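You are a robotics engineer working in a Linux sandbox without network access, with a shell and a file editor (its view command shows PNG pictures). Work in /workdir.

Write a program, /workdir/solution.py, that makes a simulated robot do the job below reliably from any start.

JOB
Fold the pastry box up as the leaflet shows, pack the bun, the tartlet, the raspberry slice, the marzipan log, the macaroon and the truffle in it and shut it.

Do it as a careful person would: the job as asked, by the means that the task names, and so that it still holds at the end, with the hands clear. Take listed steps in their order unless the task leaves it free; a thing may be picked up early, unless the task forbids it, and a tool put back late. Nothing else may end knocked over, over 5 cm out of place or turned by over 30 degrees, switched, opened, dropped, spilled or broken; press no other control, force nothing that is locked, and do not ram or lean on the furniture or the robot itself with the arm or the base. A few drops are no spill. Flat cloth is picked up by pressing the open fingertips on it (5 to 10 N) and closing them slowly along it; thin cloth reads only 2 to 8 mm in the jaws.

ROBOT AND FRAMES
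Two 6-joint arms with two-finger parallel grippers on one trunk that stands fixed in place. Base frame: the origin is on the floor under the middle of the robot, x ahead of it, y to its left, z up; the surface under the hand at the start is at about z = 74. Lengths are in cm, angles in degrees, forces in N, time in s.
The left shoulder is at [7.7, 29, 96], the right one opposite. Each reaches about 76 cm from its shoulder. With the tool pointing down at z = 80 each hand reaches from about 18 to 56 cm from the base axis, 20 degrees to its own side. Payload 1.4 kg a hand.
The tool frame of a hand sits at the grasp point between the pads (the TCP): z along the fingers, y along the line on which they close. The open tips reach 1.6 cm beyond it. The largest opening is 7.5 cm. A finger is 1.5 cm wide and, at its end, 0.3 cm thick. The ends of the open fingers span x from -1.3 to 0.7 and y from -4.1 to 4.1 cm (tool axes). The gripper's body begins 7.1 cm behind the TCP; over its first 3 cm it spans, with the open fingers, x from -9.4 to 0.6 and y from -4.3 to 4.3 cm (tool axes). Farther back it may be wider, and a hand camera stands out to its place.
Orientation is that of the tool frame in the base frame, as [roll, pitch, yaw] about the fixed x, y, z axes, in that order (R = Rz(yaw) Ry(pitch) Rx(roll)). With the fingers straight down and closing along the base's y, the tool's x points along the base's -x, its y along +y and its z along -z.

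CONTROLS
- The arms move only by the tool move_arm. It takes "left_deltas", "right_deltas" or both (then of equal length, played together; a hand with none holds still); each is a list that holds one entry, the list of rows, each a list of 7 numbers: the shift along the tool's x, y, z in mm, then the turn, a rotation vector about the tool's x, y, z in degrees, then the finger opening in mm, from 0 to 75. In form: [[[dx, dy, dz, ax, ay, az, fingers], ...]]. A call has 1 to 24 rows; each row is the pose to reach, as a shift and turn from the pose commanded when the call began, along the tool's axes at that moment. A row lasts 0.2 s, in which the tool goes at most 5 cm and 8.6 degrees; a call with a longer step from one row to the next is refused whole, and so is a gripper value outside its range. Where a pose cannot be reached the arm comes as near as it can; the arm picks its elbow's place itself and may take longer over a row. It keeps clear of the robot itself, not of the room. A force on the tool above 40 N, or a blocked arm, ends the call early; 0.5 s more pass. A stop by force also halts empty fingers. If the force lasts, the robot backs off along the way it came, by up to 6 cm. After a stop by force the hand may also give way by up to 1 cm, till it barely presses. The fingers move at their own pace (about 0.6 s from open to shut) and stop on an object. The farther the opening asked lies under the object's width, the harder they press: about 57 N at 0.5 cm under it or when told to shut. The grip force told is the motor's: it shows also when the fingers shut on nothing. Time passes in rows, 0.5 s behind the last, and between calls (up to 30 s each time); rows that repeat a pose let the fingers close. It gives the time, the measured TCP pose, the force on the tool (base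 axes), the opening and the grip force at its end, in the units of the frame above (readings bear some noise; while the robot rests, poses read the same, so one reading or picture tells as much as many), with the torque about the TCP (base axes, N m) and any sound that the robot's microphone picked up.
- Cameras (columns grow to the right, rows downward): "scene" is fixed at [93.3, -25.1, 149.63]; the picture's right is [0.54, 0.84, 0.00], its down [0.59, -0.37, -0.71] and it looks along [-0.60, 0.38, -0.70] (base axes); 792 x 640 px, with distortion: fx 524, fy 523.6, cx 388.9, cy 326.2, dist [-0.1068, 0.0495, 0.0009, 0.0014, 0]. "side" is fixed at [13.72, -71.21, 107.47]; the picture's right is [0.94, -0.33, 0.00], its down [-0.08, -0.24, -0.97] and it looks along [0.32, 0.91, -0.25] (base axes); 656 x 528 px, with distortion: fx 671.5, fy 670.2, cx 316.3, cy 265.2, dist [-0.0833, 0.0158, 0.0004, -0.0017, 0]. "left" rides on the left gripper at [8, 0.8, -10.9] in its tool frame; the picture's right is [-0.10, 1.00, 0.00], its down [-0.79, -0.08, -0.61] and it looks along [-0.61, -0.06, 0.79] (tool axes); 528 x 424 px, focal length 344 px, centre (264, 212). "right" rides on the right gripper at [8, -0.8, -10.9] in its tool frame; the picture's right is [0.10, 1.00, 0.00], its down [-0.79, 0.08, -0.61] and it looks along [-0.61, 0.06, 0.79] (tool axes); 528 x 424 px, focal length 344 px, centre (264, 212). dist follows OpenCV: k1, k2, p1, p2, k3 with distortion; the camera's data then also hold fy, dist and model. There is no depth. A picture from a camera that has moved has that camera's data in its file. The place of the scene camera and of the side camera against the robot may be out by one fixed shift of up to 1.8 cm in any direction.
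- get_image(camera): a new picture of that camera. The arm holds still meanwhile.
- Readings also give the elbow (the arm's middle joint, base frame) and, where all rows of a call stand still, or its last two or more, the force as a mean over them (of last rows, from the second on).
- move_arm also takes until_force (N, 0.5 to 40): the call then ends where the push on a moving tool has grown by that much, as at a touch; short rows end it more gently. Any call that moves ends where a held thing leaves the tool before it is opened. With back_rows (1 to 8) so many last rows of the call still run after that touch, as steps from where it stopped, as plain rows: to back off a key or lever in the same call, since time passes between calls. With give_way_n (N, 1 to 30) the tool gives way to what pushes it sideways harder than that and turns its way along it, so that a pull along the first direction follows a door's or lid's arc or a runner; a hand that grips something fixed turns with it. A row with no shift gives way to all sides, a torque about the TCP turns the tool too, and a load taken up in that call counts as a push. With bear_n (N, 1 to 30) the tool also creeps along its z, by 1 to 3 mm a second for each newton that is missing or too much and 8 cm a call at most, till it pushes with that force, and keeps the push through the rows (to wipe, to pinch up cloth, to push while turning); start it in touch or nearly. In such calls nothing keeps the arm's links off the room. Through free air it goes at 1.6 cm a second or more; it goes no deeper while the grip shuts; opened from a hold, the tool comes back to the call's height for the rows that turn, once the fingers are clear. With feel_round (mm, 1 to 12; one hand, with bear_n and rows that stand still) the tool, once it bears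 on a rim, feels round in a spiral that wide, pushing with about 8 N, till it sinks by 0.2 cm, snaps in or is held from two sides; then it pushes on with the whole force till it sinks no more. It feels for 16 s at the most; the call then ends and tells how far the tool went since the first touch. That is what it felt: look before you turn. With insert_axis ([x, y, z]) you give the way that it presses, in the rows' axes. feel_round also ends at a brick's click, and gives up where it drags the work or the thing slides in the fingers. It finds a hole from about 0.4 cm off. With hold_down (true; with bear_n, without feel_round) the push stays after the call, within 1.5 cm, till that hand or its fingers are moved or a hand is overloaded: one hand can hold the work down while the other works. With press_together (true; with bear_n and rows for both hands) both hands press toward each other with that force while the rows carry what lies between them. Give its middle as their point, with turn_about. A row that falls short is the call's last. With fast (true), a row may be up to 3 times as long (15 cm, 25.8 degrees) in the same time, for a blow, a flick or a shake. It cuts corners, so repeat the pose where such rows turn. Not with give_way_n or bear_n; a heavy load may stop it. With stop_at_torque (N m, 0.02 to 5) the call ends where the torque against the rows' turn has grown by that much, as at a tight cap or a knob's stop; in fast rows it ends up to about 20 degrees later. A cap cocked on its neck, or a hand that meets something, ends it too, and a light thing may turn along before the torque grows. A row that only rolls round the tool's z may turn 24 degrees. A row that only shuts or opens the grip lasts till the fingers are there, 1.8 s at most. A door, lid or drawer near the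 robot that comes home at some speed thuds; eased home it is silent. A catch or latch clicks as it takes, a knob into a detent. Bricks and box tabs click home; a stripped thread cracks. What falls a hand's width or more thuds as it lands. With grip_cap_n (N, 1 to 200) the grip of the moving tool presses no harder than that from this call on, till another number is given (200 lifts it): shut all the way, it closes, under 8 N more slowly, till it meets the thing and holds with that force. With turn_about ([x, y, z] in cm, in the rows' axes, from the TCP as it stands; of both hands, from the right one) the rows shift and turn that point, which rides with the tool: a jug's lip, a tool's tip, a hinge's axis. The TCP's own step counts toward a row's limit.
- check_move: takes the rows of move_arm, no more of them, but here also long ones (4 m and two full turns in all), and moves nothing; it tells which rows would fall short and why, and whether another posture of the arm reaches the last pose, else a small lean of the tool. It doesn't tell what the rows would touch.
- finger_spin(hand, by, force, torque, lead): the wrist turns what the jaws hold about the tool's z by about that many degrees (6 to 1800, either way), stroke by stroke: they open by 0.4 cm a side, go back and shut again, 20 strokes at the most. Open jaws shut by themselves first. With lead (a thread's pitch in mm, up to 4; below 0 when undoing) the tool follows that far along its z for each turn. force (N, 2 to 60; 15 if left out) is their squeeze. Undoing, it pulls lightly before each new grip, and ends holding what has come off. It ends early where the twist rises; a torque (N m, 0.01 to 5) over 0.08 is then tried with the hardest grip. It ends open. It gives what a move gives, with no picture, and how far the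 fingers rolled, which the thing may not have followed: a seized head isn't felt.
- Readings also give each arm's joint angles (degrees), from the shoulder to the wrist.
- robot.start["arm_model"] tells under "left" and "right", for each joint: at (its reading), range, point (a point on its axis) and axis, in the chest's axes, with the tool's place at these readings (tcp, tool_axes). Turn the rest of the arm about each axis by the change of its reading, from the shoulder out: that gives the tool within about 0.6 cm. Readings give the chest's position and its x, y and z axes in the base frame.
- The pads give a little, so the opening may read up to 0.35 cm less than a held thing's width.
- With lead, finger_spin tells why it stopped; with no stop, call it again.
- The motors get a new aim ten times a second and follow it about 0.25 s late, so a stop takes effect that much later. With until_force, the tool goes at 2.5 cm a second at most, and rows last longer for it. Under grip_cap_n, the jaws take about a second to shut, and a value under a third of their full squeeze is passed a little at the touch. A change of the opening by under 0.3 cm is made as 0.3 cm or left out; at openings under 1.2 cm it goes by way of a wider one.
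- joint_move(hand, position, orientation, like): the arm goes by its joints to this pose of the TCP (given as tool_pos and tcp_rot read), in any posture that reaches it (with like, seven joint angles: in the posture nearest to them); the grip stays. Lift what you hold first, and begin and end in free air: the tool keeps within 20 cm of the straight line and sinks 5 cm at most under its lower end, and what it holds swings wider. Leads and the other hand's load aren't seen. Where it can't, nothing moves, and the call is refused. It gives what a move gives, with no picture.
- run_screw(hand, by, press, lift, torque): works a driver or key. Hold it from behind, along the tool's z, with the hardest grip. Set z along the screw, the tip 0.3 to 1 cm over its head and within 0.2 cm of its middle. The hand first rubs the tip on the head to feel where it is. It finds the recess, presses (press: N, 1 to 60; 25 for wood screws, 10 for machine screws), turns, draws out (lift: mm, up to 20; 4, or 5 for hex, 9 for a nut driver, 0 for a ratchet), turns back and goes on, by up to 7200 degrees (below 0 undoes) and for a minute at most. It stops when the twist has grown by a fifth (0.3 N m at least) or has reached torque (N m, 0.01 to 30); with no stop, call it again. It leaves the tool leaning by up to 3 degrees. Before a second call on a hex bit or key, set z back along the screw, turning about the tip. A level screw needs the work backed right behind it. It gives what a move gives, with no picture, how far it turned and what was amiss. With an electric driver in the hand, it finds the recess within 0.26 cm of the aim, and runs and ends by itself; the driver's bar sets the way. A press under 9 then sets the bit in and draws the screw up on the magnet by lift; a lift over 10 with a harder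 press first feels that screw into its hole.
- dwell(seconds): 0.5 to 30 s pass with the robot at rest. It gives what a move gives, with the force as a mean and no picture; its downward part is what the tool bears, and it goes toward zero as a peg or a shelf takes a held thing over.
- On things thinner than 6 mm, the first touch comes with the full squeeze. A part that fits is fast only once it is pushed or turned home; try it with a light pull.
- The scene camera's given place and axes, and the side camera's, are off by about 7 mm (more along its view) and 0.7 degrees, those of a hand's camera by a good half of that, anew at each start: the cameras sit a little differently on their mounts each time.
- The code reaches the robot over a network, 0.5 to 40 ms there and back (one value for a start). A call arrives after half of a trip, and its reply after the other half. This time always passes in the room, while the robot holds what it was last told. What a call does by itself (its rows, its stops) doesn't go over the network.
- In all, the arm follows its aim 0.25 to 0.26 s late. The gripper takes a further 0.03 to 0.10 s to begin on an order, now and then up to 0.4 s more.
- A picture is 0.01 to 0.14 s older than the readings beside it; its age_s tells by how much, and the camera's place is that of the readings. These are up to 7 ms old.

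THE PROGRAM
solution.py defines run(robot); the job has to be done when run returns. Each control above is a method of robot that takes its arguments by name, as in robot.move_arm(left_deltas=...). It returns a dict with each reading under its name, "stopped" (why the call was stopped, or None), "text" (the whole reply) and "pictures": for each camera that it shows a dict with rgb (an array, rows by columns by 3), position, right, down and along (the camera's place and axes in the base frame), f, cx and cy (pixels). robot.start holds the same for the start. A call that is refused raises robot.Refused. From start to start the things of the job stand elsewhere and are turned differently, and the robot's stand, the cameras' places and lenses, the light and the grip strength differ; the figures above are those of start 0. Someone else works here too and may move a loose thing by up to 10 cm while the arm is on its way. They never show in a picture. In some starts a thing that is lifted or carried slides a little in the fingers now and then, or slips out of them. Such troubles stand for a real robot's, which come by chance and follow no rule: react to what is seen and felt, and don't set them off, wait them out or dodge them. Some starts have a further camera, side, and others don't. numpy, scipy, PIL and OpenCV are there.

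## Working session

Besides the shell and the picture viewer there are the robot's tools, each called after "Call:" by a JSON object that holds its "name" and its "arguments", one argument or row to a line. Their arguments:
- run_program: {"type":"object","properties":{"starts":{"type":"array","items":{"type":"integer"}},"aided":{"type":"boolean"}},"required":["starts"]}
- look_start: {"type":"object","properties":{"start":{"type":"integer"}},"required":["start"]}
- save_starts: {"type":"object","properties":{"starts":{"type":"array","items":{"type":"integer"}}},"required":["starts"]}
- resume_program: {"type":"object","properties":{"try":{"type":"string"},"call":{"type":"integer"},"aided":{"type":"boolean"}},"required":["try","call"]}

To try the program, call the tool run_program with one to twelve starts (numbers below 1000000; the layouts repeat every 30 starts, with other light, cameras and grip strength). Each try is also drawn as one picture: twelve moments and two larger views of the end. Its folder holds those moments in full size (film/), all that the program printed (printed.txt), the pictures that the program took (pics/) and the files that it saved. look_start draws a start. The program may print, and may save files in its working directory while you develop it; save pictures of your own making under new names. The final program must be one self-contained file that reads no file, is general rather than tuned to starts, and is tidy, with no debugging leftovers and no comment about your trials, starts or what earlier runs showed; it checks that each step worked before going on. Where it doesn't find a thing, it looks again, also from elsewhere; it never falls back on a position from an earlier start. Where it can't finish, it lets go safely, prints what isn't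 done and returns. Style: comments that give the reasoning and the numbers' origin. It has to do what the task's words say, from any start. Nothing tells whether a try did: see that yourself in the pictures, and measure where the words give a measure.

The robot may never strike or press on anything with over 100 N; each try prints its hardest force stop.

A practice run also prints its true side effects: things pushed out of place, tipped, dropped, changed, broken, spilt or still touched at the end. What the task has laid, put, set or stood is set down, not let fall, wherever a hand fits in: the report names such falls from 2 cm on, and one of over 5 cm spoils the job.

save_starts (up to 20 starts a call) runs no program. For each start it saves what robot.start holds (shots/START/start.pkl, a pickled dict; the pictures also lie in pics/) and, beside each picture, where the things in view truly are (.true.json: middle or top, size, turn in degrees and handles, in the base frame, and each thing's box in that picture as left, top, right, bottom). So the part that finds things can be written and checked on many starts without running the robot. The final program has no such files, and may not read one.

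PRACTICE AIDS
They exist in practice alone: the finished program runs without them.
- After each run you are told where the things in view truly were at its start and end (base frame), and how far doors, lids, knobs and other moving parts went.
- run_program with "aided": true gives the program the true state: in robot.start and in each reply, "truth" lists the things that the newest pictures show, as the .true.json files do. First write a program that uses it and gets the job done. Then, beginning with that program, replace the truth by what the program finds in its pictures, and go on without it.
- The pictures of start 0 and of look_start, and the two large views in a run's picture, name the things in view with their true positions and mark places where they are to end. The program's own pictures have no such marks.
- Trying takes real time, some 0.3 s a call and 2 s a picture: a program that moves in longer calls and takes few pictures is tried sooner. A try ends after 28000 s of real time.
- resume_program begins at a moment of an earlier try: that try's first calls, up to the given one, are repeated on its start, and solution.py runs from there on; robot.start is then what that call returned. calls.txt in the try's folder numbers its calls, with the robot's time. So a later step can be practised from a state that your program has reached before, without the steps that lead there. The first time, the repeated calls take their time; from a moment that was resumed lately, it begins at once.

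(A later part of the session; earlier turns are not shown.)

```bash
cd /workdir; cat src/00_head.py src/10_arm.py; sed -n 255,400p src/55_fold.py
```

```text
"""Fold the pastry box, pack six pastries in it and shut it.

Units are cm, degrees, N and N m.  A hand's pose is that of the point midway between the ends of its
fingertips, in the base frame, as corrected by the calibration that the program makes at its start.
"""
import re
from collections import namedtuple
from contextlib import suppress
from functools import partial

import cv2
import numpy as np
from scipy.ndimage import distance_transform_edt
from scipy.sparse import coo_matrix
from scipy.sparse.csgraph import dijkstra
from scipy.spatial.transform import Rotation

TABLE = 74.0                      # the task's figure; the calibration takes up what it is out by
X, Y, UP = np.eye(3)
DOWN = np.diag([-1.0, 1.0, -1.0])  # the tool's axes with the fingers straight down


class Trouble(Exception):
    """A step went wrong in a way that another attempt may mend."""


class GiveUp(Exception):
    """The job can't be finished."""


def unit(v):
    v = np.asarray(v, float)
    return v / np.linalg.norm(v)


def turn(axis, degrees):
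    return cv2.Rodrigues(np.radians(degrees) * np.asarray(axis, float))[0]


def turn_vector(R):
    return Rotation.from_matrix(R).as_rotvec(degrees=True)


def rotations(axis, degrees):
    """Turns about a unit axis, for an array of angles."""
    x, y, z = axis
    K, angle = np.array([[0, -z, y], [z, 0, -x], [-y, x, 0]]), np.radians(degrees)[..., None, None]
    return np.eye(3) + np.sin(angle) * K + (1 - np.cos(angle)) * (K @ K)


def sin(degrees):
    return np.sin(np.radians(degrees))


def cos(degrees):
    return np.cos(np.radians(degrees))


def wrap(degrees):
    return (degrees + 180) % 360 - 180


def grid(*axes):
    """All combinations of the given values, one to a row."""
    return np.stack(np.meshgrid(*axes, indexing="ij"), -1).reshape(-1, len(axes))


def pointing_down(closing):
    """The tool's axes with the fingers straight down, closing along the given level direction."""
    y = unit(closing)
    return np.column_stack([np.cross(y, -UP), y, -UP])


# ---------------------------------------------------------------------------------------- the arms

# Link sizes are those of the robot's arm model.  The arm is a turret, three parallel pitch joints
# and a two-joint wrist; the fingertips lie 4.4 cm off the last joint's axis.
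UPPER_ARM, FOREARM, WRIST_DROP = 26.4, np.array([24.5, 0, 6.0]), 7.4
WRIST_TO_TIP = np.array([4.4, 0, 18.23])
TCP_TO_TIP = np.array([0, 0, 1.6])
STRETCH = 51.3                                         # shoulder to pitch joint, just short of straight
RANGE = np.array([[-140, -88, -88, -178, -88, -118], [140, 118, 85, -4, 88, 118.0]])
PLATFORM = 15, 93                                      # the x and z within which the controller keeps the hands out
STIFFNESS = np.array([80, 80, 80, 10, 10, 10.0])       # N m/rad: joint lag against the force read

# Points of the blocks that cover the trunk in pictures: the platform, the turrets, the post and its head.
TRUNK = [grid((-9, 16), range(-44, 45, 4), (80, 85)), grid((1, 11), (25, 35), (85, 96)),
         grid((1, 11), (-35, -25), (85, 96)), grid((-7.5, -1.5), (-3, 3), range(85, 156, 10)),
         grid((-4, 12), (-5, 5), (138, 152))]

# The left hand's camera in the tool frame (from the tips); the right one is its mirror image.
CAMERA_PLACE = np.array([8.01, 0.79, -12.54])
CAMERA_AXES = np.array([[-.0975, .9952, 0], [-.7869, -.077, -.6122], [-.6093, -.0598, .7907]]).T

# What the calibration seeks, and how large each part is apt to be: six joint offsets, a shift of
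# the arm's foot, and a shift and a turn of the camera on its mount.
CALIBRATION_SPREAD = np.array([.5, .7, .7, 3, 2, 4, 1.5, 1.5, .8, .4, .4, .4, .4, .4, .4])

# A pose to reach with an opening in cm, and the force that the hand is to exert there, acting at a point.
Step = namedtuple("Step", "tip R opening force at", defaults=(None, None))


def chain(foot, q):
    """Tip pose, joint axes and points on them, for the joint angles q (arrays of them, too)."""
    turret, *pitches, sway, spin = np.moveaxis(q, -1, 0)
    R = rotations(UP, turret)
    p = foot + R @ (2 * X)
    axes, points = [UP], [foot]
    for angle, link in zip(pitches, (UPPER_ARM * UP, FOREARM, -WRIST_DROP * UP)):
        axes.append(R[..., 1])
        points.append(p)
        R = R @ rotations(Y, angle)
        p = p + R @ link
    axes.append(R[..., 0])
    R = R @ rotations(X, sway)
    axes.append(R[..., 2])
    R = R @ rotations(UP, spin) @ DOWN
    return p + R @ WRIST_TO_TIP, R, axes, points + [p, p]


def solve_chain(foot, tip, R):
    """Joint angles for tip poses (arrays of them, too) and the stretch that they ask of the arm."""
    w = tip - R @ WRIST_TO_TIP - foot
    turret = np.degrees(np.arctan2(w[..., 1], w[..., 0]))
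    M = rotations(UP, -turret) @ R @ DOWN
    pitch = np.degrees(np.arctan2(M[..., 0, 2], M[..., 2, 2]))
    sway = np.degrees(np.arcsin(np.clip(-M[..., 1, 2], -1, 1)))
    spin = np.degrees(np.arctan2(M[..., 1, 0], M[..., 1, 1]))
    out = np.hypot(w[..., 0], w[..., 1]) - 2 + WRIST_DROP * sin(pitch)
    up = w[..., 2] + WRIST_DROP * cos(pitch)
    stretch, fore = np.hypot(out, up), np.linalg.norm(FOREARM)
    bend = np.arccos(np.clip((stretch ** 2 - UPPER_ARM ** 2 - fore ** 2) / (2 * UPPER_ARM * fore), -1, 1))
    shoulder = np.degrees(np.arctan2(out, up) - np.arctan2(fore * np.sin(bend), UPPER_ARM + fore * np.cos(bend)))
    elbow = np.degrees(bend - np.arctan2(FOREARM[0], FOREARM[2]))
    return np.stack([turret, shoulder, elbow, pitch - shoulder - elbow, sway, spin], -1), stretch


class Arm:
    """One arm: its readings, its calibration and the pose that it was last told."""

    def __init__(self, side, start):
        self.side = side
        sign = 1 if side == "left" else -1
        self.foot = np.array([6, 30 * sign, 95.99])
        self.camera_place = CAMERA_PLACE * [1, sign, 1]
        self.camera_axes = CAMERA_AXES * np.outer([1, sign, 1], [sign, 1, 1])
        self.calibration = np.zeros(15)
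        self.read(start)
        self.aim, self.sure = self.read_pose, True        # the last command, and whether it is known exactly
        self.aim_opening = min(self.opening, 7.5)

    def read(self, reply):
        get = lambda name: reply[f"{self.side}_{name}"]
        R = Rotation.from_euler("xyz", get("tcp_rot"), degrees=True).as_matrix()
        self.read_pose = np.array(get("tool_pos")), R
        self.joints = solve_chain(self.foot, self.read_pose[0] + R @ TCP_TO_TIP, R)[0]
        self.opening, self.grip, self.force = get("opening"), get("grasp_force"), np.array(get("force"))
        self.posture = get("joint angles")

    def pose(self, joints=None, calibration=None):
        c = self.calibration if calibration is None else calibration
        return chain(self.foot + c[6:9], (self.joints if joints is None else joints) + c[:6])[:2]

    def camera(self, joints=None, calibration=None):
        c = self.calibration if calibration is None else calibration
        tip, R = self.pose(joints, c)
        return tip + R @ (self.camera_place + c[9:12]), R @ turn(c[12:], 1) @ self.camera_axes

    def parts(self):
        """Corners of convex bodies that cover the arm: two fingers (wedges), the hand, the links."""
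        tip, R, _, joints = chain(self.foot + self.calibration[6:9], self.joints + self.calibration[:6])
        finger = np.array([(.7, 0, 0), (-.6, 0, 0), (.7, .3, 0), (-.6, .3, 0), (.7, 0, -8.6), (.7, 2.8, -8.6),
                           (.7, 2.8, -6.9), (-9.4, 0, -6.9), (-9.4, 2.8, -6.9)]) + self.opening / 2 * Y
        hand = [finger, finger * [1, -1, 1], grid((-9.4, 1), (-5, 5), (-18, -8.6)), grid((0, 10), (-3, 3), (-16, -10))]
        link = grid(*[(-3.5, 3.5)] * 3)
        links = [np.r_[a + link, b + link] for a, b in zip(joints[1:4], joints[2:5])]
        return [tip + part @ R.T for part in hand] + links

    def joints_for(self, tip, R):
        q, stretch = solve_chain(self.foot + self.calibration[6:9], tip, R)
        return q - self.calibration[:6], stretch

    def margin(self, tip, R):
        """How far poses lie within the arm's range, in degrees (1 cm of stretch or of room counts as 4)."""
        q, stretch = self.joints_for(tip, R)
        low, high = self.limits()
        return np.minimum(4 * np.minimum(STRETCH - stretch, self.room(q)), np.minimum(q - low, high - q).min(-1))

    def room(self, q):
        """The room that the controller, going by the readings, has left between the hand and the platform
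        under the shoulders.  The balls are those that match the answers of check_move."""
        tip, R, _, joints = chain(self.foot, q)
        balls = [(joints[3], 7), (joints[4], 7), (tip + R @ self.camera_place, 5)]
        balls += [(tip + R @ [-4.4, y, -10], 6) for y in (4, -4)]
        to_platform = lambda p: np.hypot(np.maximum(p[..., 0] - PLATFORM[0], 0), np.maximum(p[..., 2] - PLATFORM[1], 0))
        to_turret = lambda p: np.linalg.norm((p - self.foot)[..., :2], axis=-1) - 5
        return np.min([np.minimum(to_platform(p), to_turret(p)) - radius for p, radius in balls], 0)

    def limits(self):
        """The stops hold for the true angles, and the controller minds them in the read ones."""
        return RANGE[0] - np.minimum(self.calibration[:6], 0), RANGE[1] - np.maximum(self.calibration[:6], 0)

    def strain(self, step):
        """How far a step's force puts the command from the hand.  At about 1 the arm counts as blocked."""
        (p, R), (p0, R0) = self.command(step), self.command(step._replace(force=None))
        return max(np.linalg.norm(p - p0) / 15, np.linalg.norm(turn_vector(R @ R0.T)) / 28)

    def nearest_joints(self, tip, R, shifts=(0,)):
        """Joint angles within range for a pose, if need be leaning otherwise or shifted outward.  High up, a hand
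        that leans inward has to come more upright, and so has one that leans outward near the platform."""
        if self.margin(tip, R) < 1:
            out, changes = unit((tip - self.foot) * [1, 1, 0]), grid(shifts, range(-30, 46, 2))
            tips, turns = tip + changes[:, :1] * out, rotations(np.cross(out, UP), changes[:, 1]) @ R
            best = (np.minimum(self.margin(tips, turns), 2) - abs(changes) @ [0.15, 0.05]).argmax()
            tip, R = tips[best], turns[best]
        low, high = self.limits()
        return np.clip(self.joints_for(tip, R)[0], low + 1, high - 1)

    def command(self, step):
        """The TCP pose to ask for.  The joints are springs, so a force is had by aiming each joint
        beyond its place by the torque that the force needs there."""
        if step.force is None or not step.force.any():
            return self.tcp_pose(self.nearest_joints(step.tip, step.R))
        q = self.joints_for(step.tip, step.R)[0]
        _, _, axes, points = chain(self.foot + self.calibration[6:9], q + self.calibration[:6])
        at = step.tip if step.at is None else step.at
        torque = np.cross(axes, at - np.array(points)) @ step.force / 100
        return self.tcp_pose(q + np.degrees(torque / STIFFNESS))

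    def tcp_pose(self, q):
        tip, R = chain(self.foot, np.clip(q, RANGE[0] + 0.5, RANGE[1] - 0.5))[:2]
        return tip - R @ TCP_TO_TIP, R

    def rows(self, commands, pace):
        """Commands (place, axes, opening) cut into rows; a pace of 1 is just under the limit of 5 cm and
        8.6 degrees a row.  Bringing the rows within the joints' range may make them longer again."""
        def cut(commands, pace):
            p0, R0 = self.aim
            for p, R, opening in commands:
                change = turn_vector(R0.T @ R)
                count = int(max(np.linalg.norm(p - p0) / 4.7, np.linalg.norm(change) / 8.2) / pace) + 1
                yield from ((p0 + (p - p0) * share, R0 @ turn(change, share), opening)
                            for share in np.arange(1, count + 1) / count)
                p0, R0 = p, R

        in_range = lambda p, R: self.tcp_pose(solve_chain(self.foot, p + R @ TCP_TO_TIP, R)[0])
        return list(cut([(*in_range(p, R), opening) for p, R, opening in cut(commands, pace)], 1.03))

    def deltas(self, rows):
        p0, R0 = self.aim
        return [np.r_[10 * R0.T @ (p - p0), turn_vector(R0.T @ R), np.clip(10 * opening, 0, 75)].tolist()
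                for p, R, opening in rows]


class Body:
    """Both arms, and the calls that move them."""

    def __init__(self, robot):
        self.robot = robot
        self.left, self.right = Arm("left", robot.start), Arm("right", robot.start)
        self.heard = ""

    def take(self, reply):
        self.left.read(reply)
        self.right.read(reply)
        self.heard += reply["text"]
        return reply

    def stopped(self, moving, before):
        """A stop sets both arms' commands to where the hands were at that moment."""
        for arm in (self.left, self.right):
            arm.aim, arm.sure = arm.read_pose if arm is moving else before[arm], False

    def move(self, arm, steps, pace=0.7, carrying=False, along=(), **options):
        """Runs one arm through the steps, and the other one through a few `along` with it.  A stop or a
        pose out of reach is Trouble.  The robot also stops when card merely slides between the fingers;
        that counts only while `carrying`."""
        other = self.right if arm is self.left else self.left
        plans = {a: a.rows([(*a.command(step), step.opening) for step in todo], pace)
                 for a, todo in ((arm, steps), (other, along)) if todo}
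        kept = plans[other][-1][:2] if along else other.aim
        for _ in range(8):
            while plans[arm]:
                count, before = min(len(plans[arm]), 24), {a: a.read_pose for a in (arm, other)}
                parts = {a: (rows + rows[-1:] * count)[:count] for a, rows in plans.items()}
                deltas = {a.side + "_deltas": [a.deltas(rows)] for a, rows in parts.items()}
                try:
                    reply = self.take(self.robot.move_arm(**deltas, **options))
                except self.robot.Refused as refusal:
                    raise Trouble(refusal)
                for a, rows in parts.items():
                    a.aim, a.aim_opening = rows[-1][:2], rows[-1][2]
                if reply["stopped"]:
                    break
                if "out of reach" in reply["text"]:
                    arm.aim, arm.sure = arm.read_pose, False
                    raise Trouble(f"the {arm.side} hand fell short of a pose")
                plans = {arm: plans[arm][24:]}
            else:
                return
            self.stopped(arm, before)
            slipped = re.search(r"in row (\d+).*left the tool", reply["stopped"])
            if carrying or not slipped:
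                break
            again = other.rows([(*kept, other.aim_opening)], 1)
            rest = plans[arm][int(slipped[1]) - 1:]
            plans = {arm: arm.rows(rest + rest[-1:] * (len(again) - len(rest)), 1), other: again}
        raise Trouble(reply["stopped"])

    def anchor(self, arm):
        """Moves are counted from the last command, which a stop leaves known to half a centimetre only.
        A joint move names its pose outright, and so makes it exact again.  Only in free air."""
        place, R = arm.aim
        pose = dict(position=place.tolist(), orientation=Rotation.from_matrix(R).as_euler("xyz", degrees=True).tolist())
        try:
            reply = self.take(self.robot.joint_move(hand=arm.side, like=arm.posture, **pose))
            arm.sure = not reply["stopped"]
        except self.robot.Refused:
            arm.aim = arm.read_pose

    def settle(self, arm, step):
        """Friction leaves the wrist joints up to 2 degrees short.  Aiming as far beyond brings them
        home, and the same friction then keeps them there."""
        goal = arm.joints_for(step.tip, step.R)[0]
        if np.linalg.norm(arm.pose()[0] - step.tip) > 0.25 or abs(goal - arm.joints).max() > 1:
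            beyond = Step(*arm.pose(goal + np.clip(goal - arm.joints, -3, 3)), step.opening)
            self.move(arm, [beyond] * 3 + [step])

    def wait(self, seconds):
        before = {arm: arm.read_pose for arm in (self.left, self.right)}
        reply = self.take(self.robot.dwell(seconds=seconds))
        if reply["stopped"]:
            self.stopped(None, before)
            raise Trouble(reply["stopped"])

    def travel(self, arm, goal, height, **options):
        """To a pose by way of a safe height over the table.  The wrist joints go straight to their
        new angles, so that the last one unwinds the way that it can."""
        over = lambda tip, R: arm.nearest_joints(np.r_[tip[:2], max(tip[2], TABLE + height)], R, range(0, 12, 2))
        q0, q1 = over(*arm.pose()), over(goal.tip, goal.R)
        count = int(max(np.abs(q1 - q0).max() / 5.5, np.linalg.norm(goal.tip - arm.pose()[0]) / 3.5)) + 1
        steps = [Step(*arm.pose(q0), arm.aim_opening)]
        if not arm.sure:
            self.move(arm, steps)
            self.anchor(arm)
        steps += [Step(*arm.pose(over(*arm.pose(q))), goal.opening) for q in np.linspace(q0, q1, count + 1)[1:]]
        self.move(arm, steps + [goal], pace=1, **options)




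def under_wall(*args):
    return under_flap(-8.15, 4.81, 40, 7.5, *args)


def tipping(hinge, angle, pitch, opening, depth=2.5):
    """A grip on a side wall, with the base tipped up about the back wall's crease."""
    step, R = hinge.gripping(angle, opening, depth), turn(X, -pitch)
    return step._replace(tip=8.15 * Y + R @ (step.tip - 8.15 * Y), R=R @ step.R)


def scoop_needs(job):
    poses = lambda way: [scoop_step(way, -22, 6, 48, 4.5), scoop_step(way, -22, 0.8, 48, 4.5),
                         scoop_step(way, *under_hook(98))]
    return [Need(job.left, {grip: [tipping(*grip, 0, 3, 6.5), tipping(*grip, 7, 0)] for grip in job.handles((0,))}),
            hold_need(job.left, -11.2, 24),
            Need(job.right, {(flip, skew): poses((flip, skew)) for skew in SKEWS for flip in FLIPS})]


def scoop_hook(job, grip, hold, way):
    """The left hand tips the box onto a fingertip of the right one, and presses the front wall down again.
    That finger then pushes the inner wall up.  A push on its end bends the crease that is farther from
    there; a grip on its faces would bend the nearer one, which has to stay straight."""
    left, right, start, at = job.left, job.right, max(job.hook(), 20), lambda *a: scoop_step(way, *a)
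    job.approach(right, at(-22, 0.9, 48, 4.5))
    job.take_side(*grip)
    job.act(left, [tipping(*grip, 7, 0)], 0.3)
    job.act(right, [at(under_hook(start)[0] + 0.3, under_hook(start)[1] - 0.1, 48, 4.5)], 0.25)
    job.act(left, [tipping(*grip, 5, 0)] + [tipping(*grip, 5, 3)] * 3 + [tipping(*grip, 5, 3, 8)], 0.5)
    hold_down(job, left, hold, check=False)
    job.act(right, [at(*under_hook(a, 4)) for a in np.linspace(start, 98, 9)], 0.12)
    job.wait(5)
    job.act(right, [at(*under_hook(a)) for a in (80, 60, 45)] + [at(-19, 4, 48, 2), at(-19.5, 7, 48, 2)], 0.4)


def on_wall(front, push):
    """The outer tip low on the wall, so that the inner one can come down far enough later."""
    _, y, z = -8.15 * Y + 2.2 * forward(front) + HALF_CARD * forward(front - 90)
    return y, z, np.interp(front, (50, 90), (46, 58)), 7.5, push * sin(front), -push * cos(front) / 2


def tucking(top, inner, inward, down):
    """The outer tip on the upright wall and the inner one 3.9 cm along the inner wall."""
    crease = 0.68 * forward(90 + top) + [0, 0.15, 4.81]
    _, y, z = crease + 3.9 * forward(90 + top + inner) + HALF_CARD * forward(top + inner)
    rise = max(z - 2.2, 0)
    return -8.3, z - rise, np.degrees(np.arctan2(rise, y)), np.hypot(rise, y), inward, down


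def front_need(arm):
    def poses(way):
        return [hook_step(way, 0, 62, 4, 7), hook_step(way, 0, 62, 0), hook_step(way, 58, 90, 0),
                scoop_step(way, -14.5, 0.8, 40, 7.5), scoop_step(way, *on_wall(90, 0)),
                scoop_step(way, -8.3, 1, 0, 2.4), scoop_step(way, -9, 7, 0, 4)]
    return Need(arm, {(flip, skew): poses((flip, skew)) for skew in SKEWS for flip in FLIPS})


def lift_front(job, way, top=58):
    """Draws the front wall up by its hook, till it rests high enough for a fingertip to go under it."""
    arm, front, hook = job.right, job.box.angles["front wall"], job.hook()
    at = lambda *a, **k: hook_step(way, *a, **k)
    angle = min(front + hook, 90)
    job.approach(arm, at(front, angle, 4, 7))
    job.act(arm, [at(front, angle, 4)] + [at(front, angle, 0)] * 4)
    if arm.opening < 0.08:
        raise Trouble("the fingers missed the inner wall")
    job.act(arm, [at(a, min(a + hook, 90), 0, force=4) for a in np.linspace(front, top, 6)], 0.3)
    job.wait(5)
    rest = rest_after(top)
    job.act(arm, [at(rest, 90, 0)] + [at(rest, 90, 4)] * 2 + [at(rest, 85, 4, 7)])


def raise_front(job, way):
    """Pushes the front wall upright once.  It springs back to about 52 degrees."""
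    arm, front, at = job.right, job.box.angles["front wall"], lambda *a: scoop_step(way, *a)
    y, z = under_wall(front, 0)[:2]
    job.approach(arm, at(y - 3, z + 4, 40, 7.5))
    job.act(arm, [at(y - 2.2, z + 1, 40, 7.5), at(y - 1.7, z - 0.2, 40, 7.5)], 0.4)
    job.act(arm, [at(y, z - 0.1, 40, 7.5)], 0.2)
    job.act(arm, [at(*under_wall(a, 5)) for a in np.linspace(front, 90, 5)[1:]], 0.12)
    job.wait(4)
    job.act(arm, [at(*under_wall(a, 0)) for a in (80, 65, 50)] + [at(-13.5, 3.5, 40, 7.5), at(-14, 6, 40, 7.5)], 0.4)


def tuck_front(job, way):
    """Pushes the wall upright and the inner wall down inside it.  The hand ends astride both."""
    arm, front, hook, at = job.right, job.box.angles["front wall"], job.hook(), lambda *a: scoop_step(way, *a)
    y, z = on_wall(front, 0)[:2]
    job.approach(arm, at(y - 4, z + 3, 46, 7.5))
    job.act(arm, [at(y - 2, z, 46, 7.5)], 0.4)
    job.act(arm, [at(*on_wall(a, 4)) for a in np.linspace(front, 90, 3)], 0.2)
    # The push on the hook helps to hold the wall up, so the outer tip pushes lightly: each degree past
    # upright levers the ears 8 degrees inward, under the hook.  Easing off once lets them spring back.
    # The hook pushes back with 1 N for every 5.5 degrees that it is bent from where it rests.
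    stages = [(50, 0, 4), (90, 0, 3), (90, 15, 3), (75, 0, 3),
              (90, 0, 4), (90, 20, 5), (90, 40, 5), (90, 55, 4), (90, 67, 3)]
    path = [on_wall(90, 4)] + [tucking(top, inner, inward, np.clip((top + inner - max(hook, 58)) / 5.5, 0, 11))
                               for top, inner, inward in stages if hook < 80 or top + inner > hook - 5]
    for a, b in zip(path, path[1:]):
        job.act(arm, [at(*stage) for stage in np.linspace(a, b, 6)[1:]], 0.3)


def lock_front(job, way):
    arm, at = job.right, lambda *a: scoop_step(way, *a)
    squeezing = lambda z, down: at(-8.3, z, 0, 1, 0, down)._replace(opening=0)
    astride = [at(-9.3, 7, 0, 6), at(-9.3, 1.8, 0, 6)]
    if job.hook() < 145:
        tuck_front(job, way)
    else:
        job.approach(arm, astride[0])
        job.act(arm, astride, 0.3)
    for again in (True, False):
        # The full squeeze brings the tabs over their slots, and a light one, sliding down, draws them in.
        job.act(arm, [at(-8.3, 1.8, 0, 2.3)] * 2 + [squeezing(1.8, 0)] * 6)
        if not 0.7 < arm.opening < 1.1:                   # the two walls with an ear between them read 0.85
            break
        job.act(arm, [squeezing(1.8, 0)] * 3, grip_cap_n=8)
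        job.act(arm, [squeezing(1.2, 6)] + [squeezing(0.7, 12)] * 6 + [squeezing(1, 3)], 0.15, grip_cap_n=8)
        job.act(arm, [at(-9, 1.9, 0, 2.4)] * 3 + [at(-9, 7, 0, 2.4), at(-7.6, 7, 36, 0)], 0.4, grip_cap_n=FREE_GRIP)
        # The backs of the fingers press the rim's inner edge down, which takes the tabs home.
        job.act(arm, [at(-6.8, 5.5, 36, 0)] + [at(-6.8, 4.5, 36, 0, 0, 5)] * 8 + [at(-7.6, 7, 36, 0)], 0.2)
        if "click" in job.heard or not again:
            return
        job.act(arm, astride, 0.3)
    job.act(arm, [at(-9.5, 1.9, 0, 6)] * 3 + [at(-9.5, 6.5, 10, 6)], 0.4)


# ----------------------------------------------------------------------- the back wall and the lid

def backward(angle):
    return np.array([0, cos(angle), sin(angle)])


def flap_step(flip, back, opening, depth=2.0):
    """A grip on the lid's flap, with the back wall and the lid raised as one by `back`."""
    return Hinge(8.15 * Y + 20.15 * backward(back), (0, 1, 0), flip).gripping(min(82 + back, 138), opening, depth)


def push_step(skew, angle, along, slope, gap=0.0):
    """Shut fingertips, pointing down at `slope`, `along` cm up the outside of the lid, which stands at
    `angle` to the table.  The back wall takes 0.82 of that angle until it is upright.  While the lid is
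    flatter than the fingers' backs (20 degrees), its end rests on them."""
    off = HALF_CARD + 0.3 + gap + (15.35 - along) * np.tan(np.radians(max(slope + 20 - angle, 0)))
    z = unit(skew * X - backward(slope))
    x = unit(-X + z * z[0])
```

```bash
cd /workdir; cat dev/l.sh; cat dev/off.py; cat dev/build.py; bash dev/l.sh 116_start4035 470 580 | cut -c1-230
```

```text
#!/bin/bash
# l.sh run_start from to
awk -v a=$2 -v b=$3 '($1+0>=a && $1+0<=b) || ($1=="NOTE" && $2>=a && $2<=b)' /workdir/runs/$1/out.txt | cut -c1-${W:-118}; echo
# offline: real modules + helpers
import sys,glob,json,pickle,time,os
exec(''.join(open(f).read() for f in sorted(glob.glob('/workdir/src/*.py'))))
np.set_printoptions(precision=2, suppress=True, linewidth=170)
if os.path.exists('/tmp/m.png'): os.remove('/tmp/m.png')
def start(s): return pickle.load(open(f'/workdir/shots/{s}/start.pkl','rb'))
def truths(s):
    T={}
    for f in glob.glob(f'/workdir/shots/{s}/pics/*.true.json'):
        for t in json.load(open(f))['things']: T[t['name']]=t
    return T
def tile(ims,cols,f=1.,name='/tmp/m.png'):
    H=max(i.shape[0] for i in ims); W=max(i.shape[1] for i in ims); ims=[np.pad(i,((0,H-i.shape[0]),(0,W-i.shape[1]),(0,0))) for i in ims]
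    ims=[cv2.resize(i,None,fx=f,fy=f,interpolation=cv2.INTER_AREA) for i in ims]; ims+=[ims[0]*0]*(-len(ims)%cols)
    cv2.imwrite(name,np.vstack([np.hstack(ims[i:i+cols]) for i in range(0,len(ims),cols)])[...,::-1])
exec(open('/workdir/dev/draw.py').read())
def load(run): return pickle.load(open(glob.glob(f'/workdir/runs/{run}*')[0]+'/log.pkl','rb'))
def tbox(T):
    t=T['pastry box']; b=Box((*t['centre'][:2],t['yaw']))
    for n in NAMES[1:]: b.angles[n]=T.get('pastry box '+n,{}).get('now',0.)
    return b
def views(run,cal=None):
    "yield n,camera,view,true box,arm"
    log=load(run); s=int(glob.glob(f'/workdir/runs/{run}*')[0].split('start')[-1])%30; st=start(s); A={h:Arm(h,st) for h in('left','right')}
    for n,name,k,rep,state,T in log:
        if name=='get_image':
            c=k['camera']; arm=A.get(c)
            if arm: arm.calibration=(state['cal'] if cal is None else log[cal][4]['cal'])[c=='right']
            if n==log[0][0]: continue
            yield n,c,View(rep['pictures'][c],arm,[a for a in A.values() if a is not arm]),(tbox(T) if 'pastry box' in T else None),arm
        elif 'left_tool_pos' in rep:
            for a in A.values(): a.read(rep)
import sys,glob,pickle,base64
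src=''.join(open(f).read() for f in sorted(glob.glob('/workdir/src/*.py')))
res=None
if len(sys.argv)>2:
    d=glob.glob(f'/workdir/runs/{sys.argv[2]}*')[0]; M=pickle.load(open(d+'/marks.pkl','rb'))
    if sys.argv[3].isdigit():
        n=int(sys.argv[3]); D=pickle.loads(max([m for m in M.values() if m[0]<=n],key=lambda m:m[0])[1]); log=pickle.load(open(d+'/log.pkl','rb'))
        st=[e for e in log if e[0]==n+1][0][4]; D['T']=[e for e in log if e[0]==n][0][5]; D['box']=(st['place'],st['angles']); D['arms']=st.get('arms') or [dict(calibration=c,sure=False) for c in st['cal']]; b=pickle.dumps(D)
    else: n,b=M[sys.argv[3]]
    res=(n,base64.b64encode(b).decode()); print('resume',d.split('/')[-1],n)
code=src+open('/workdir/dev/wrap.py').read()+open('/workdir/dev/xlib.py').read()+f'\nRESUME={res!r}\n'+open(f'/workdir/dev/{sys.argv[1]}.py').read()
compile(code,'s','exec'); open('/workdir/solution.py','w').write(code)
470 r -0.1,-6.3,6.31 z30,47 o7.46 g1 f-1,-5,3 F=91 rFE=93 lFE=93
471 r -0.3,-6.5,3.39 z30,25 o5.42 g1 f-0,-3,1 F=72 T=29 I=73.1 rFE=88 lFE=88
472 r -0.8,-6.5,2.26 z29,17 o5.12 g1 f-2,-5,1 F=68 T=30 I=69.7
473 r -0.9,-6.2,2.51 z29,25 o5.44 g2 f4,2,-4 F=65
   NOTE 474 stopped in row 10 (right hand): the held thing left the tool; the commanded pose is now the measured one
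474 r -1.0,-7.4,1.73 z28,13 o4.77 g0 f1,1,-0 F=58 T=17 I=70.9 @37.7,22.8,2.4 t0
475 l -2.4,1.6,0.08 z-0,-27 o0.00 g44 f-2,0,20 F=69 I=65.7
475 r -1.2,-6.4,2.14 z28,16 o4.81 g3 f4,1,1
476 r -1.3,-6.7,1.47 z28,4 o4.47 g30 f-5,-12,5 F=76 T=4 I=83.7
477 r -1.3,-7.8,0.92 z27,-1 o4.42 g55 f-7,-14,10 F=67 T=16 I=85.8
478 r -1.3,-8.5,0.60 z27,-2 o4.42 g55 f1,-1,10 F=58 T=25 rFE=88 lFE=87
479 r -1.1,-8.6,0.84 z28,-0 o4.41 g54 f3,6,0 F=57 T=24
480 r -0.4,-7.0,7.23 z30,9 o6.01 g0 f2,3,-2 F=52 I=69.4
481 r -0.6,-6.8,12.01 z30,10 o6.01 g0 f-0,-1,-2
482 r -0.5,-7.1,12.08 z30,9 o6.01 g0 f-1,-2,-1
483 r -15.9,-68.0,21.76 z0,-0 o0.00 g44 f1,-1,1
484 l -2.6,1.3,7.24 z-1,-28 o0.00 g44 f-3,-0,-2
485 l -2.8,1.3,12.13 z-1,-28 o0.00 g44 f1,-0,-1
486 l -2.7,1.3,12.22 z-1,-28 o0.00 g44 f-2,0,-0
487 l 2.1,2.6,16.71 z-5,-13 o0.00 g44 f-0,1,-1
489 l -5.5,-8.2,17.56 z-0,4 o0.00 g44 f-3,2,-2
490 l -5.1,-16.8,17.09 z7,12 o0.00 g44 f1,1,-0
492 l -2.4,1.8,7.67 z-0,-28 o0.00 g44 f1,-0,1
494 l -2.3,1.9,2.26 z0,-28 o0.00 g44 f-0,-1,2
495 l -2.6,2.0,1.83 z-0,-28 o0.00 g44 f-2,-1,-0
496 l -2.3,2.4,0.08 z0,-27 o0.00 g44 f-2,1,22
497 r -0.1,-11.2,10.49 z30,38 o7.47 g0 f4,4,-1
499 r -0.1,-11.1,7.80 z30,39 o7.47 g0 f-1,-0,2
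500 r -0.3,-11.3,7.52 z30,39 o7.47 g0 f-1,-0,1
501 r -0.2,-9.4,4.51 z29,39 o7.47 g0 f-3,-3,2
502 r -0.1,-6.3,6.52 z30,48 o7.48 g1 f-4,-6,2 F=91 rFE=93 lFE=93
503 r -0.4,-6.2,3.27 z29,18 o5.01 g3 f-2,-7,-1 F=80 T=28 I=82.6 lS=84
504 r -0.5,-6.3,3.11 z29,15 o4.75 g6 f-2,-8,0 F=77 I=85.9 rFE=89 lFE=89
505 r -0.6,-6.2,2.43 z30,4 o4.51 g44 f-2,-7,4 F=85 T=-3 I=105.2 lS=82
506 r -0.6,-6.3,2.21 z29,1 o4.50 g58 f-6,-13,8 F=86 I=106.6
507 r -0.6,-6.6,2.16 z30,1 o4.50 g57 f2,2,11 F=82 T=1 rFE=88 lFE=88
508 r -0.1,-6.9,2.39 z30,2 o4.50 g57 f4,7,0 F=81
509 r -0.3,-6.9,6.99 z30,8 o6.00 g0 f6,9,-1 F=52 T=19 I=69.6
510 r -15.9,-67.9,21.78 z-0,-0 o0.00 g41 f2,-1,2
511 l -2.8,2.0,7.23 z-0,-28 o0.00 g44 f1,1,-2
512 l 2.0,3.3,16.72 z-5,-14 o0.00 g44 f0,-0,-1
514 l -5.5,-7.5,17.60 z-1,4 o0.00 g44 f-6,4,-3
515 l -5.1,-16.1,17.09 z7,11 o0.00 g44 f-1,1,0
517 l -2.4,1.9,7.63 z-0,-28 o0.00 g44 f0,0,1
519 l -2.3,2.0,2.21 z-0,-28 o0.00 g43 f0,0,1
520 l -2.4,2.4,0.09 z-0,-27 o0.00 g44 f1,2,20
521 r -0.2,-11.4,10.30 z30,38 o7.46 g0 f-2,-2,2 rBE=90
523 r 0.0,-11.2,7.70 z30,38 o7.46 g0 f-0,-0,2
524 r -0.0,-9.5,4.57 z30,38 o7.46 g0 f-2,-3,2
525 r 0.1,-6.3,6.40 z30,48 o7.46 g1 f-1,-5,4 F=91 rFE=92 lFE=92
526 r -0.2,-6.5,3.39 z30,25 o5.59 g1 f-1,-3,1 F=68 T=28 rFE=88 lFE=88
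527 r -0.7,-6.5,2.16 z28,17 o5.03 g1 f-4,-7,2
528 r -0.8,-6.2,2.47 z28,25 o5.35 g1 f2,2,-4 F=65
   NOTE 529 stopped in row 10 (right hand): the held thing left the tool; the commanded pose is now the measured one
529 r -0.9,-7.2,1.81 z28,13 o4.65 g5 f0,-1,1 F=63 T=22 I=87.4 @37.7,23.3,2.4 t1
530 l -2.5,2.0,0.09 z-1,-27 o0.00 g44 f-3,0,20 F=70 T=18 I=84.7 @37.7,23.3,2.4 t0
530 r -1.1,-6.4,1.91 z28,15 o4.69 g8 f-6,-13,4
531 r -1.1,-6.3,1.42 z27,4 o4.44 g34 f-3,-9,7 F=81 T=2 I=102.5
532 r -1.1,-6.5,1.22 z27,1 o4.41 g57 f-3,-6,8 F=82 I=105.0
533 r -1.1,-6.7,1.20 z28,1 o4.41 g57 f2,2,10 F=81
534 r -0.6,-6.9,1.47 z28,2 o4.41 g57 f4,8,0 F=80 T=2 rFE=88 lFE=88
535 r -0.3,-6.7,6.98 z30,9 o6.01 g0 f3,8,-1 F=55 T=19 I=69.6
536 r -0.4,-6.6,11.87 z29,9 o6.01 g0 f-6,-8,-2 F=52
537 r -0.3,-6.5,12.55 z30,9 o6.01 g0 f-2,-3,-1
538 r -15.9,-68.2,21.79 z0,-0 o0.00 g44 f-3,2,-2
539 l -2.5,1.8,7.27 z-0,-28 o0.00 g43 f-1,-1,-2
540 l -2.7,1.8,12.15 z-1,-28 o0.00 g44 f-2,-0,-2
541 l -2.6,1.8,12.14 z-1,-28 o0.00 g44 f-0,0,-1
542 l 2.2,3.0,16.87 z-5,-13 o0.00 g44 f-1,-0,-2
544 l -5.4,-7.8,17.61 z-1,4 o0.00 g44 f-3,2,0
545 l -5.0,-16.3,17.01 z7,12 o0.00 g44 f-1,1,-0
547 l -2.3,1.8,7.69 z0,-28 o0.00 g44 f-3,-1,2
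549 l -2.4,1.9,2.16 z-0,-28 o0.00 g44 f-3,-2,3
550 l -2.4,2.3,0.08 z-1,-27 o0.00 g43 f-4,-0,23
551 r -0.2,-11.4,10.40 z30,38 o7.50 g0 f0,-0,2
553 r -0.2,-11.5,7.68 z30,38 o7.50 g0 f-3,-3,3
554 r -0.4,-9.6,4.50 z30,38 o7.50 g0 f-3,-3,2
555 r -0.1,-6.4,6.50 z31,47 o7.50 g0 f-3,-5,3 F=91 rFE=92 lFE=92
556 r -0.4,-6.5,3.48 z30,25 o5.47 g1 f-3,-5,1 F=70 T=26 rFE=88 lFE=88
557 r -0.5,-6.6,2.71 z29,17 o4.94 g3 f-2,-7,2 F=69 T=29 I=75.2
558 r -1.0,-6.2,2.61 z29,25 o5.56 g2 f3,1,-4 F=64 T=28 I=69.9
559 r -1.1,-6.4,2.06 z28,15 o4.81 g6 f-2,-5,2 F=70 T=26 I=76.9
560 r -1.2,-6.4,1.45 z28,3 o4.42 g34 f-4,-13,6 F=82 T=2 I=104.4 rFE=95
561 r -1.2,-6.4,1.37 z28,1 o4.39 g57 f1,-1,9 F=83 T=0 I=106.3 rFE=97
562 r -1.2,-6.6,1.29 z28,1 o4.39 g57 f-3,-4,10 F=83 rFE=96
563 r -0.7,-6.8,1.57 z29,2 o4.39 g57 f4,8,-0 F=81 T=1 rFE=89
564 r -0.4,-7.0,6.73 z30,7 o6.00 g0 f2,3,-1 F=52 T=19 I=69.6
565 r -15.9,-68.1,21.78 z0,-0 o0.00 g45 f4,-2,1
566 r -15.9,-68.1,21.78 z0,-0 o0.00 g44 f2,-1,1
567 l -2.5,2.1,7.23 z-1,-28 o0.00 g44 f1,0,-3
568 l 2.1,3.3,16.74 z-4,-13 o0.00 g44 f-1,0,-2
570 l -5.6,-7.5,17.56 z-1,4 o0.00 g44 f-4,3,-1
571 l -5.2,-16.1,17.07 z7,11 o0.00 g44 f1,-0,1
573 l -2.4,2.0,7.74 z-0,-28 o0.00 g44 f-0,-0,2
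575 l -2.4,2.1,2.19 z-0,-28 o0.00 g44 f-4,-1,2
576 l -2.3,2.5,0.12 z-0,-27 o0.00 g44 f-4,2,20
577 r -0.1,-11.3,10.52 z30,38 o7.50 g0 f-2,-1,2
579 r -0.4,-11.4,7.61 z30,38 o7.50 g0 f1,0,2
580 r -0.5,-9.5,4.54 z30,38 o7.50 g0 f-3,-3,3
```

```bash
cd /workdir; grep -n "MARK\|mark\|== " runs/116_start4035/out.txt | head -20; W=130 bash dev/l.sh 116_start4035 255 470 | grep -E "T=|I=|F=|NOTE" | cut -c1-140
```

```text
20:== MARK bearings 25
149:== MARK sides 159
184:== MARK rcal 196
233:== MARK ears 244
273:== MARK hook 285
256 l -10.1,0.5,8.54 z1,-5 o3.01 g0 f-0,-2,-4 F=1 B=3 lS=82 @38.0,23.8,-2.6 t4
260 l -2.9,-11.2,0.07 z-0,-23 o0.00 g44 f-4,1,21 F=-0 T=8 I=8 @38.0,23.9,-2.6 t0
261 r -0.8,-12.1,4.85 z0,48 o1.99 g1 f-6,-9,2 T=82.0 I=12
262 r -0.7,-12.1,4.90 z0,48 o1.99 g1 f-2,-5,1 T=83.9 I=10
263 r -0.7,-19.0,7.46 z0,48 o1.98 g0 f0,0,-0 T=47 I=1
277 l -2.5,-13.6,1.90 z-0,23 o0.20 g59 f-1,1,-2 F=1 T=60 I=5
278 l -2.5,-12.2,1.60 z0,-27 o0.20 g58 f0,-2,4 F=0 T=107.6 I=9 @38.0,24.3,-2.6 t0
280 l -2.8,-13.5,7.83 z0,0 o4.00 g0 f5,-3,-1 T=63 I=1 @38.1,24.4,-1.6 t0
309 r -0.2,-11.1,6.93 z30,-0 o0.20 g58 f-3,-9,-4 F=49 T=45 I=-3
311 r -0.2,-12.8,9.66 z30,4 o4.00 g0 f4,7,-0 F=25 T=57 I=-0
329 r -0.1,-5.7,6.26 z30,34 o7.50 g0 f-1,-7,-0 F=84 lFE=89
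331 r 0.0,-11.3,8.47 z30,34 o7.50 g0 f1,1,-1 F=46 lFE=88
348 r -0.2,-6.3,6.32 z30,48 o7.50 g0 f-1,-5,4 F=91 rFE=99 lFE=99
350 r -0.8,-6.1,3.27 z29,27 o5.46 g0 f0,-3,3 T=88.6 I=7 lS=90
351 r -0.9,-6.2,2.45 z28,18 o4.69 g1 f-2,-4,5 F=90 T=98.1 I=16 rFE=95 lS=92 lFE=95
352 r -1.6,-6.2,2.84 z27,35 o6.06 g4 f3,3,-1 F=77 T=94.7 I=10 rFE=89 lS=90 lFE=89
353 r -1.7,-6.3,2.52 z26,26 o5.58 g2 f-6,-8,6 F=69 T=79.7 I=27 lS=89
354 r -1.7,-6.4,1.72 z26,16 o4.92 g15 f-3,-7,7 T=75.7 I=40 rFE=94 lS=90 lFE=94
355 r -1.8,-6.3,0.27 z26,3 o4.37 g28 f0,-3,5 F=81 T=13 I=107.8 rFE=89 lS=87 lFE=89
356 r -1.8,-6.3,0.24 z26,2 o4.12 g53 f3,2,6 F=84 T=-1 I=119.9
358 r -1.4,-6.5,0.44 z27,2 o4.09 g51 f5,11,-5 F=83
359 r -0.4,-6.9,6.66 z30,7 o6.00 g0 f-4,-6,-0 F=52 T=20 I=69.3 lS=82
360 r -16.0,-67.2,21.74 z-0,-0 o0.00 g42 f3,-1,1 F=51
376 r 0.1,-6.3,6.38 z30,48 o7.50 g0 f-1,-5,5 F=91 rFE=93 lFE=93
377 r -0.2,-6.4,3.45 z30,25 o5.47 g2 f-5,-10,2 F=72 T=29 I=70.1 rFE=88 lFE=88
378 r -0.5,-6.5,2.48 z29,17 o4.94 g2 f-1,-5,1 F=69 T=30 I=71.8
379 r -0.8,-6.1,2.61 z29,25 o5.59 g2 f6,5,-4 F=64 I=69.6
380 r -0.9,-6.3,1.99 z28,15 o4.83 g6 f-2,-7,2 F=70 T=28 I=74.4
381 r -1.0,-6.3,1.45 z28,3 o4.42 g34 f-4,-10,5 F=82 T=2 I=104.3 rFE=96
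382 r -1.0,-6.4,1.32 z28,1 o4.39 g57 f-0,-3,9 F=84 T=1 I=106.3 rFE=98
383 r -1.0,-6.5,1.28 z28,1 o4.39 g56 f6,6,10 F=83 rFE=96
384 r -0.5,-6.8,1.53 z29,2 o4.39 g57 f4,8,-0 F=81 T=1 rFE=89
385 r -0.2,-6.9,7.03 z30,8 o6.00 g0 f6,10,-0 F=52 T=20 I=69.3
403 r 0.1,-6.3,6.38 z30,47 o7.50 g0 f-1,-5,3 F=91 rFE=92 lFE=92
404 r -0.2,-6.5,3.39 z30,25 o5.47 g1 f-1,-5,0 F=70 T=27 rFE=88 lFE=88
405 r -0.3,-6.6,2.67 z29,17 o4.95 g2 f-1,-5,2 F=69 T=30 I=72.0
406 r -0.6,-6.2,2.67 z29,25 o5.61 g1 f4,3,-3 F=64 I=69.6
407 r -0.8,-6.3,2.05 z28,15 o4.84 g6 f-5,-10,2 F=71 T=28 I=74.2
408 r -0.9,-6.3,1.48 z28,3 o4.42 g34 f-3,-10,6 F=82 T=2 I=104.3 rFE=96
409 r -0.9,-6.4,1.31 z28,1 o4.39 g57 f-2,-7,9 F=84 T=0 I=106.3 rFE=98
410 r -0.8,-6.5,1.31 z28,1 o4.39 g57 f2,2,11 F=83 I=107.0 rFE=96
411 r -0.4,-6.8,1.57 z29,2 o4.39 g57 f4,8,-0 F=82 rFE=89
412 r -0.3,-6.7,6.91 z29,8 o6.00 g0 f6,9,-1 F=52 T=21 I=69.3
445 r 0.1,-6.3,6.30 z30,47 o7.50 g0 f-0,-5,3 F=91 rFE=93 lFE=93
446 r -0.3,-6.5,3.31 z30,25 o5.38 g1 f-2,-5,-0 F=69 T=29 rFE=88 lFE=88
447 r -0.6,-6.5,2.34 z29,17 o4.88 g5 f-1,-4,2 F=68 I=73.1
448 r -0.7,-6.2,2.48 z29,25 o5.54 g1 f3,-1,-2 F=64 I=69.6
449 r -0.9,-6.3,1.86 z28,14 o4.72 g8 f-4,-13,2 F=71 T=23 I=81.0
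450 r -1.0,-6.3,1.34 z28,3 o4.42 g34 f-4,-12,5 F=82 T=2 I=104.2 rFE=95
451 r -1.0,-6.4,1.25 z28,1 o4.39 g57 f6,5,8 F=84 T=1 I=106.1 rFE=97
452 r -0.9,-6.5,1.18 z28,1 o4.39 g56 f2,2,10 F=83 I=106.9 rFE=92
453 r -0.4,-6.8,1.43 z29,2 o4.39 g57 f4,8,-0 F=82 T=1 rFE=88
454 r -0.3,-6.9,6.65 z29,7 o5.98 g0 f0,2,0 F=52 T=20 I=69.3
470 r -0.1,-6.3,6.31 z30,47 o7.46 g1 f-1,-5,3 F=91 rFE=93 lFE=93
```

```bash
cd /workdir; sed -n 195,256p src/55_fold.py; cat dev/locks.py
```

```text
def ear_step(name, flip, angle, opening, z=2.6):
    """The grip is far enough out for the fingers' plates to pass over the side wall."""
    sx, sy, _ = EARS[name]
    along = turn(UP, angle * sx * sy) @ (sy * Y)
    return Step(np.array([9.15 * sx, 7.82 * sy, z]) + along * (3.4 if flip > 0 else 4.8),
                pointing_down(flip * np.cross(UP, along)), opening)


def ear_need(arm, name):
    angles = np.linspace(0, EARS[name][2] - 6, 6)
    return Need(arm, {flip: [ear_step(name, flip, 0, 3, 7.5)] + [ear_step(name, flip, a, 0) for a in angles]
                      for flip in FLIPS})


def fold_ear(job, name, flip):
    arm, angle, at = job.left, job.box.angles[name], lambda *a: ear_step(name, flip, *a)
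    job.approach(arm, at(angle, 3.4, 6.5))
    job.act(arm, [at(angle, 3.4)] + [at(angle, 0)] * 4, 0.5)
    if arm.opening < 0.08:
        raise Trouble(f"the fingers missed the {name}")
    top = next((a for a in range(EARS[name][2], 90, -2) if job.fits(arm, at(a, 0), 1)), 90)
    job.act(arm, [at(a, 0) for a in np.linspace(angle, top, 22)])
    job.wait(8)
    rest = job.box.angles[name] = rest_after(top)
    job.act(arm, [at(a, 0) for a in np.linspace(top, rest, 8)] + [at(rest, 2.5)] * 3 + [at(rest, 2.5, 8)])


# ---------------------------------------------------------------------------------- the front wall

# The wall top and the inner wall, creased beforehand, stand up from the front wall like a hook.  The
# left hand holds the base down.  The right one raises the wall against the ears with its outer
# finger, and closes the other over the hook to push it down inside, till its tabs click into the base.

def forward(angle):
    """The direction of a front panel that is folded this far from flat."""
    return np.array([0, -cos(angle), sin(angle)])


def hook_step(way, front, angle, opening, depth=2.6, force=0.0):
    step = Hinge(-8.15 * Y + 4.81 * forward(front), (0, -1, 0), *way).gripping(angle, opening, depth)
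    return step._replace(force=force * forward(front + 90), at=step.tip)


def scoop_step(way, y, z, lean, opening, inward=0.0, down=0.0):
    """The outer tip at (y, z)."""
    step = Hinge((0, 0, 0), (0, -1, 0), *way).step(-y, z, -lean, opening, 1, 0, 0)
    return step._replace(force=inward * Y - down * UP)


def under_flap(crease, length, lean, opening, angle, push=0.0):
    """The outer tip 1.3 cm past a front panel's edge, whichever of the two touches first."""
    edge = crease * Y + length * forward(angle) + HALF_CARD * forward(angle - 90)
    _, y, z = edge - 1.3 * forward(max(angle, 90 - lean))
    return y, max(z, 0.3), lean, opening, push * sin(angle), -push * cos(angle)


def under_hook(*args):
    return under_flap(-12.96, 5.37, 48, 2, *args)


import glob,re,sys
for f in sorted(glob.glob('/workdir/runs/0[4-9]*/out.txt')+glob.glob('/workdir/runs/1*/out.txt')):
    if f.split('/')[-2][:3]<sys.argv[1]: continue
    S={}; cur=None
    def end():
        if cur: print(f.split('/')[-2][:3],f.split('start')[1][:-8],cur['h'],cur['s'],'| maxE %.0f minT %.0f'%(cur['e'],cur['t']),'click' if cur['c'] else 'FAIL','40N' if cur['n'] else '')
    for l in open(f):
        m=re.match(r'>> (\d+) (\w+) (.*)',l)
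        if m and m[2] in('lock_front','look'):
            end(); cur=None
            if m[2]=='lock_front': cur=dict(h=m[1]+' '+m[3],s=' '.join(f'{k}={S.get(k,0):.0f}' for k in('F','T','I','lS','rS','lFE','rFE')),e=0,t=99,c=0,n=0)
        elif re.match(r'\d+ [lr] ',l):
            for k,v in re.findall(r'(\w+)=(-?[\d.]+)',l): S[k]=float(v)
            if cur: cur['e']=max(cur['e'],S.get('lFE',0),S.get('rFE',0)); cur['t']=min(cur['t'],S.get('T',0))
        elif cur and 'NOTE' in l: cur['c']|='click' in l; cur['n']|='40 N' in l
    end()
```

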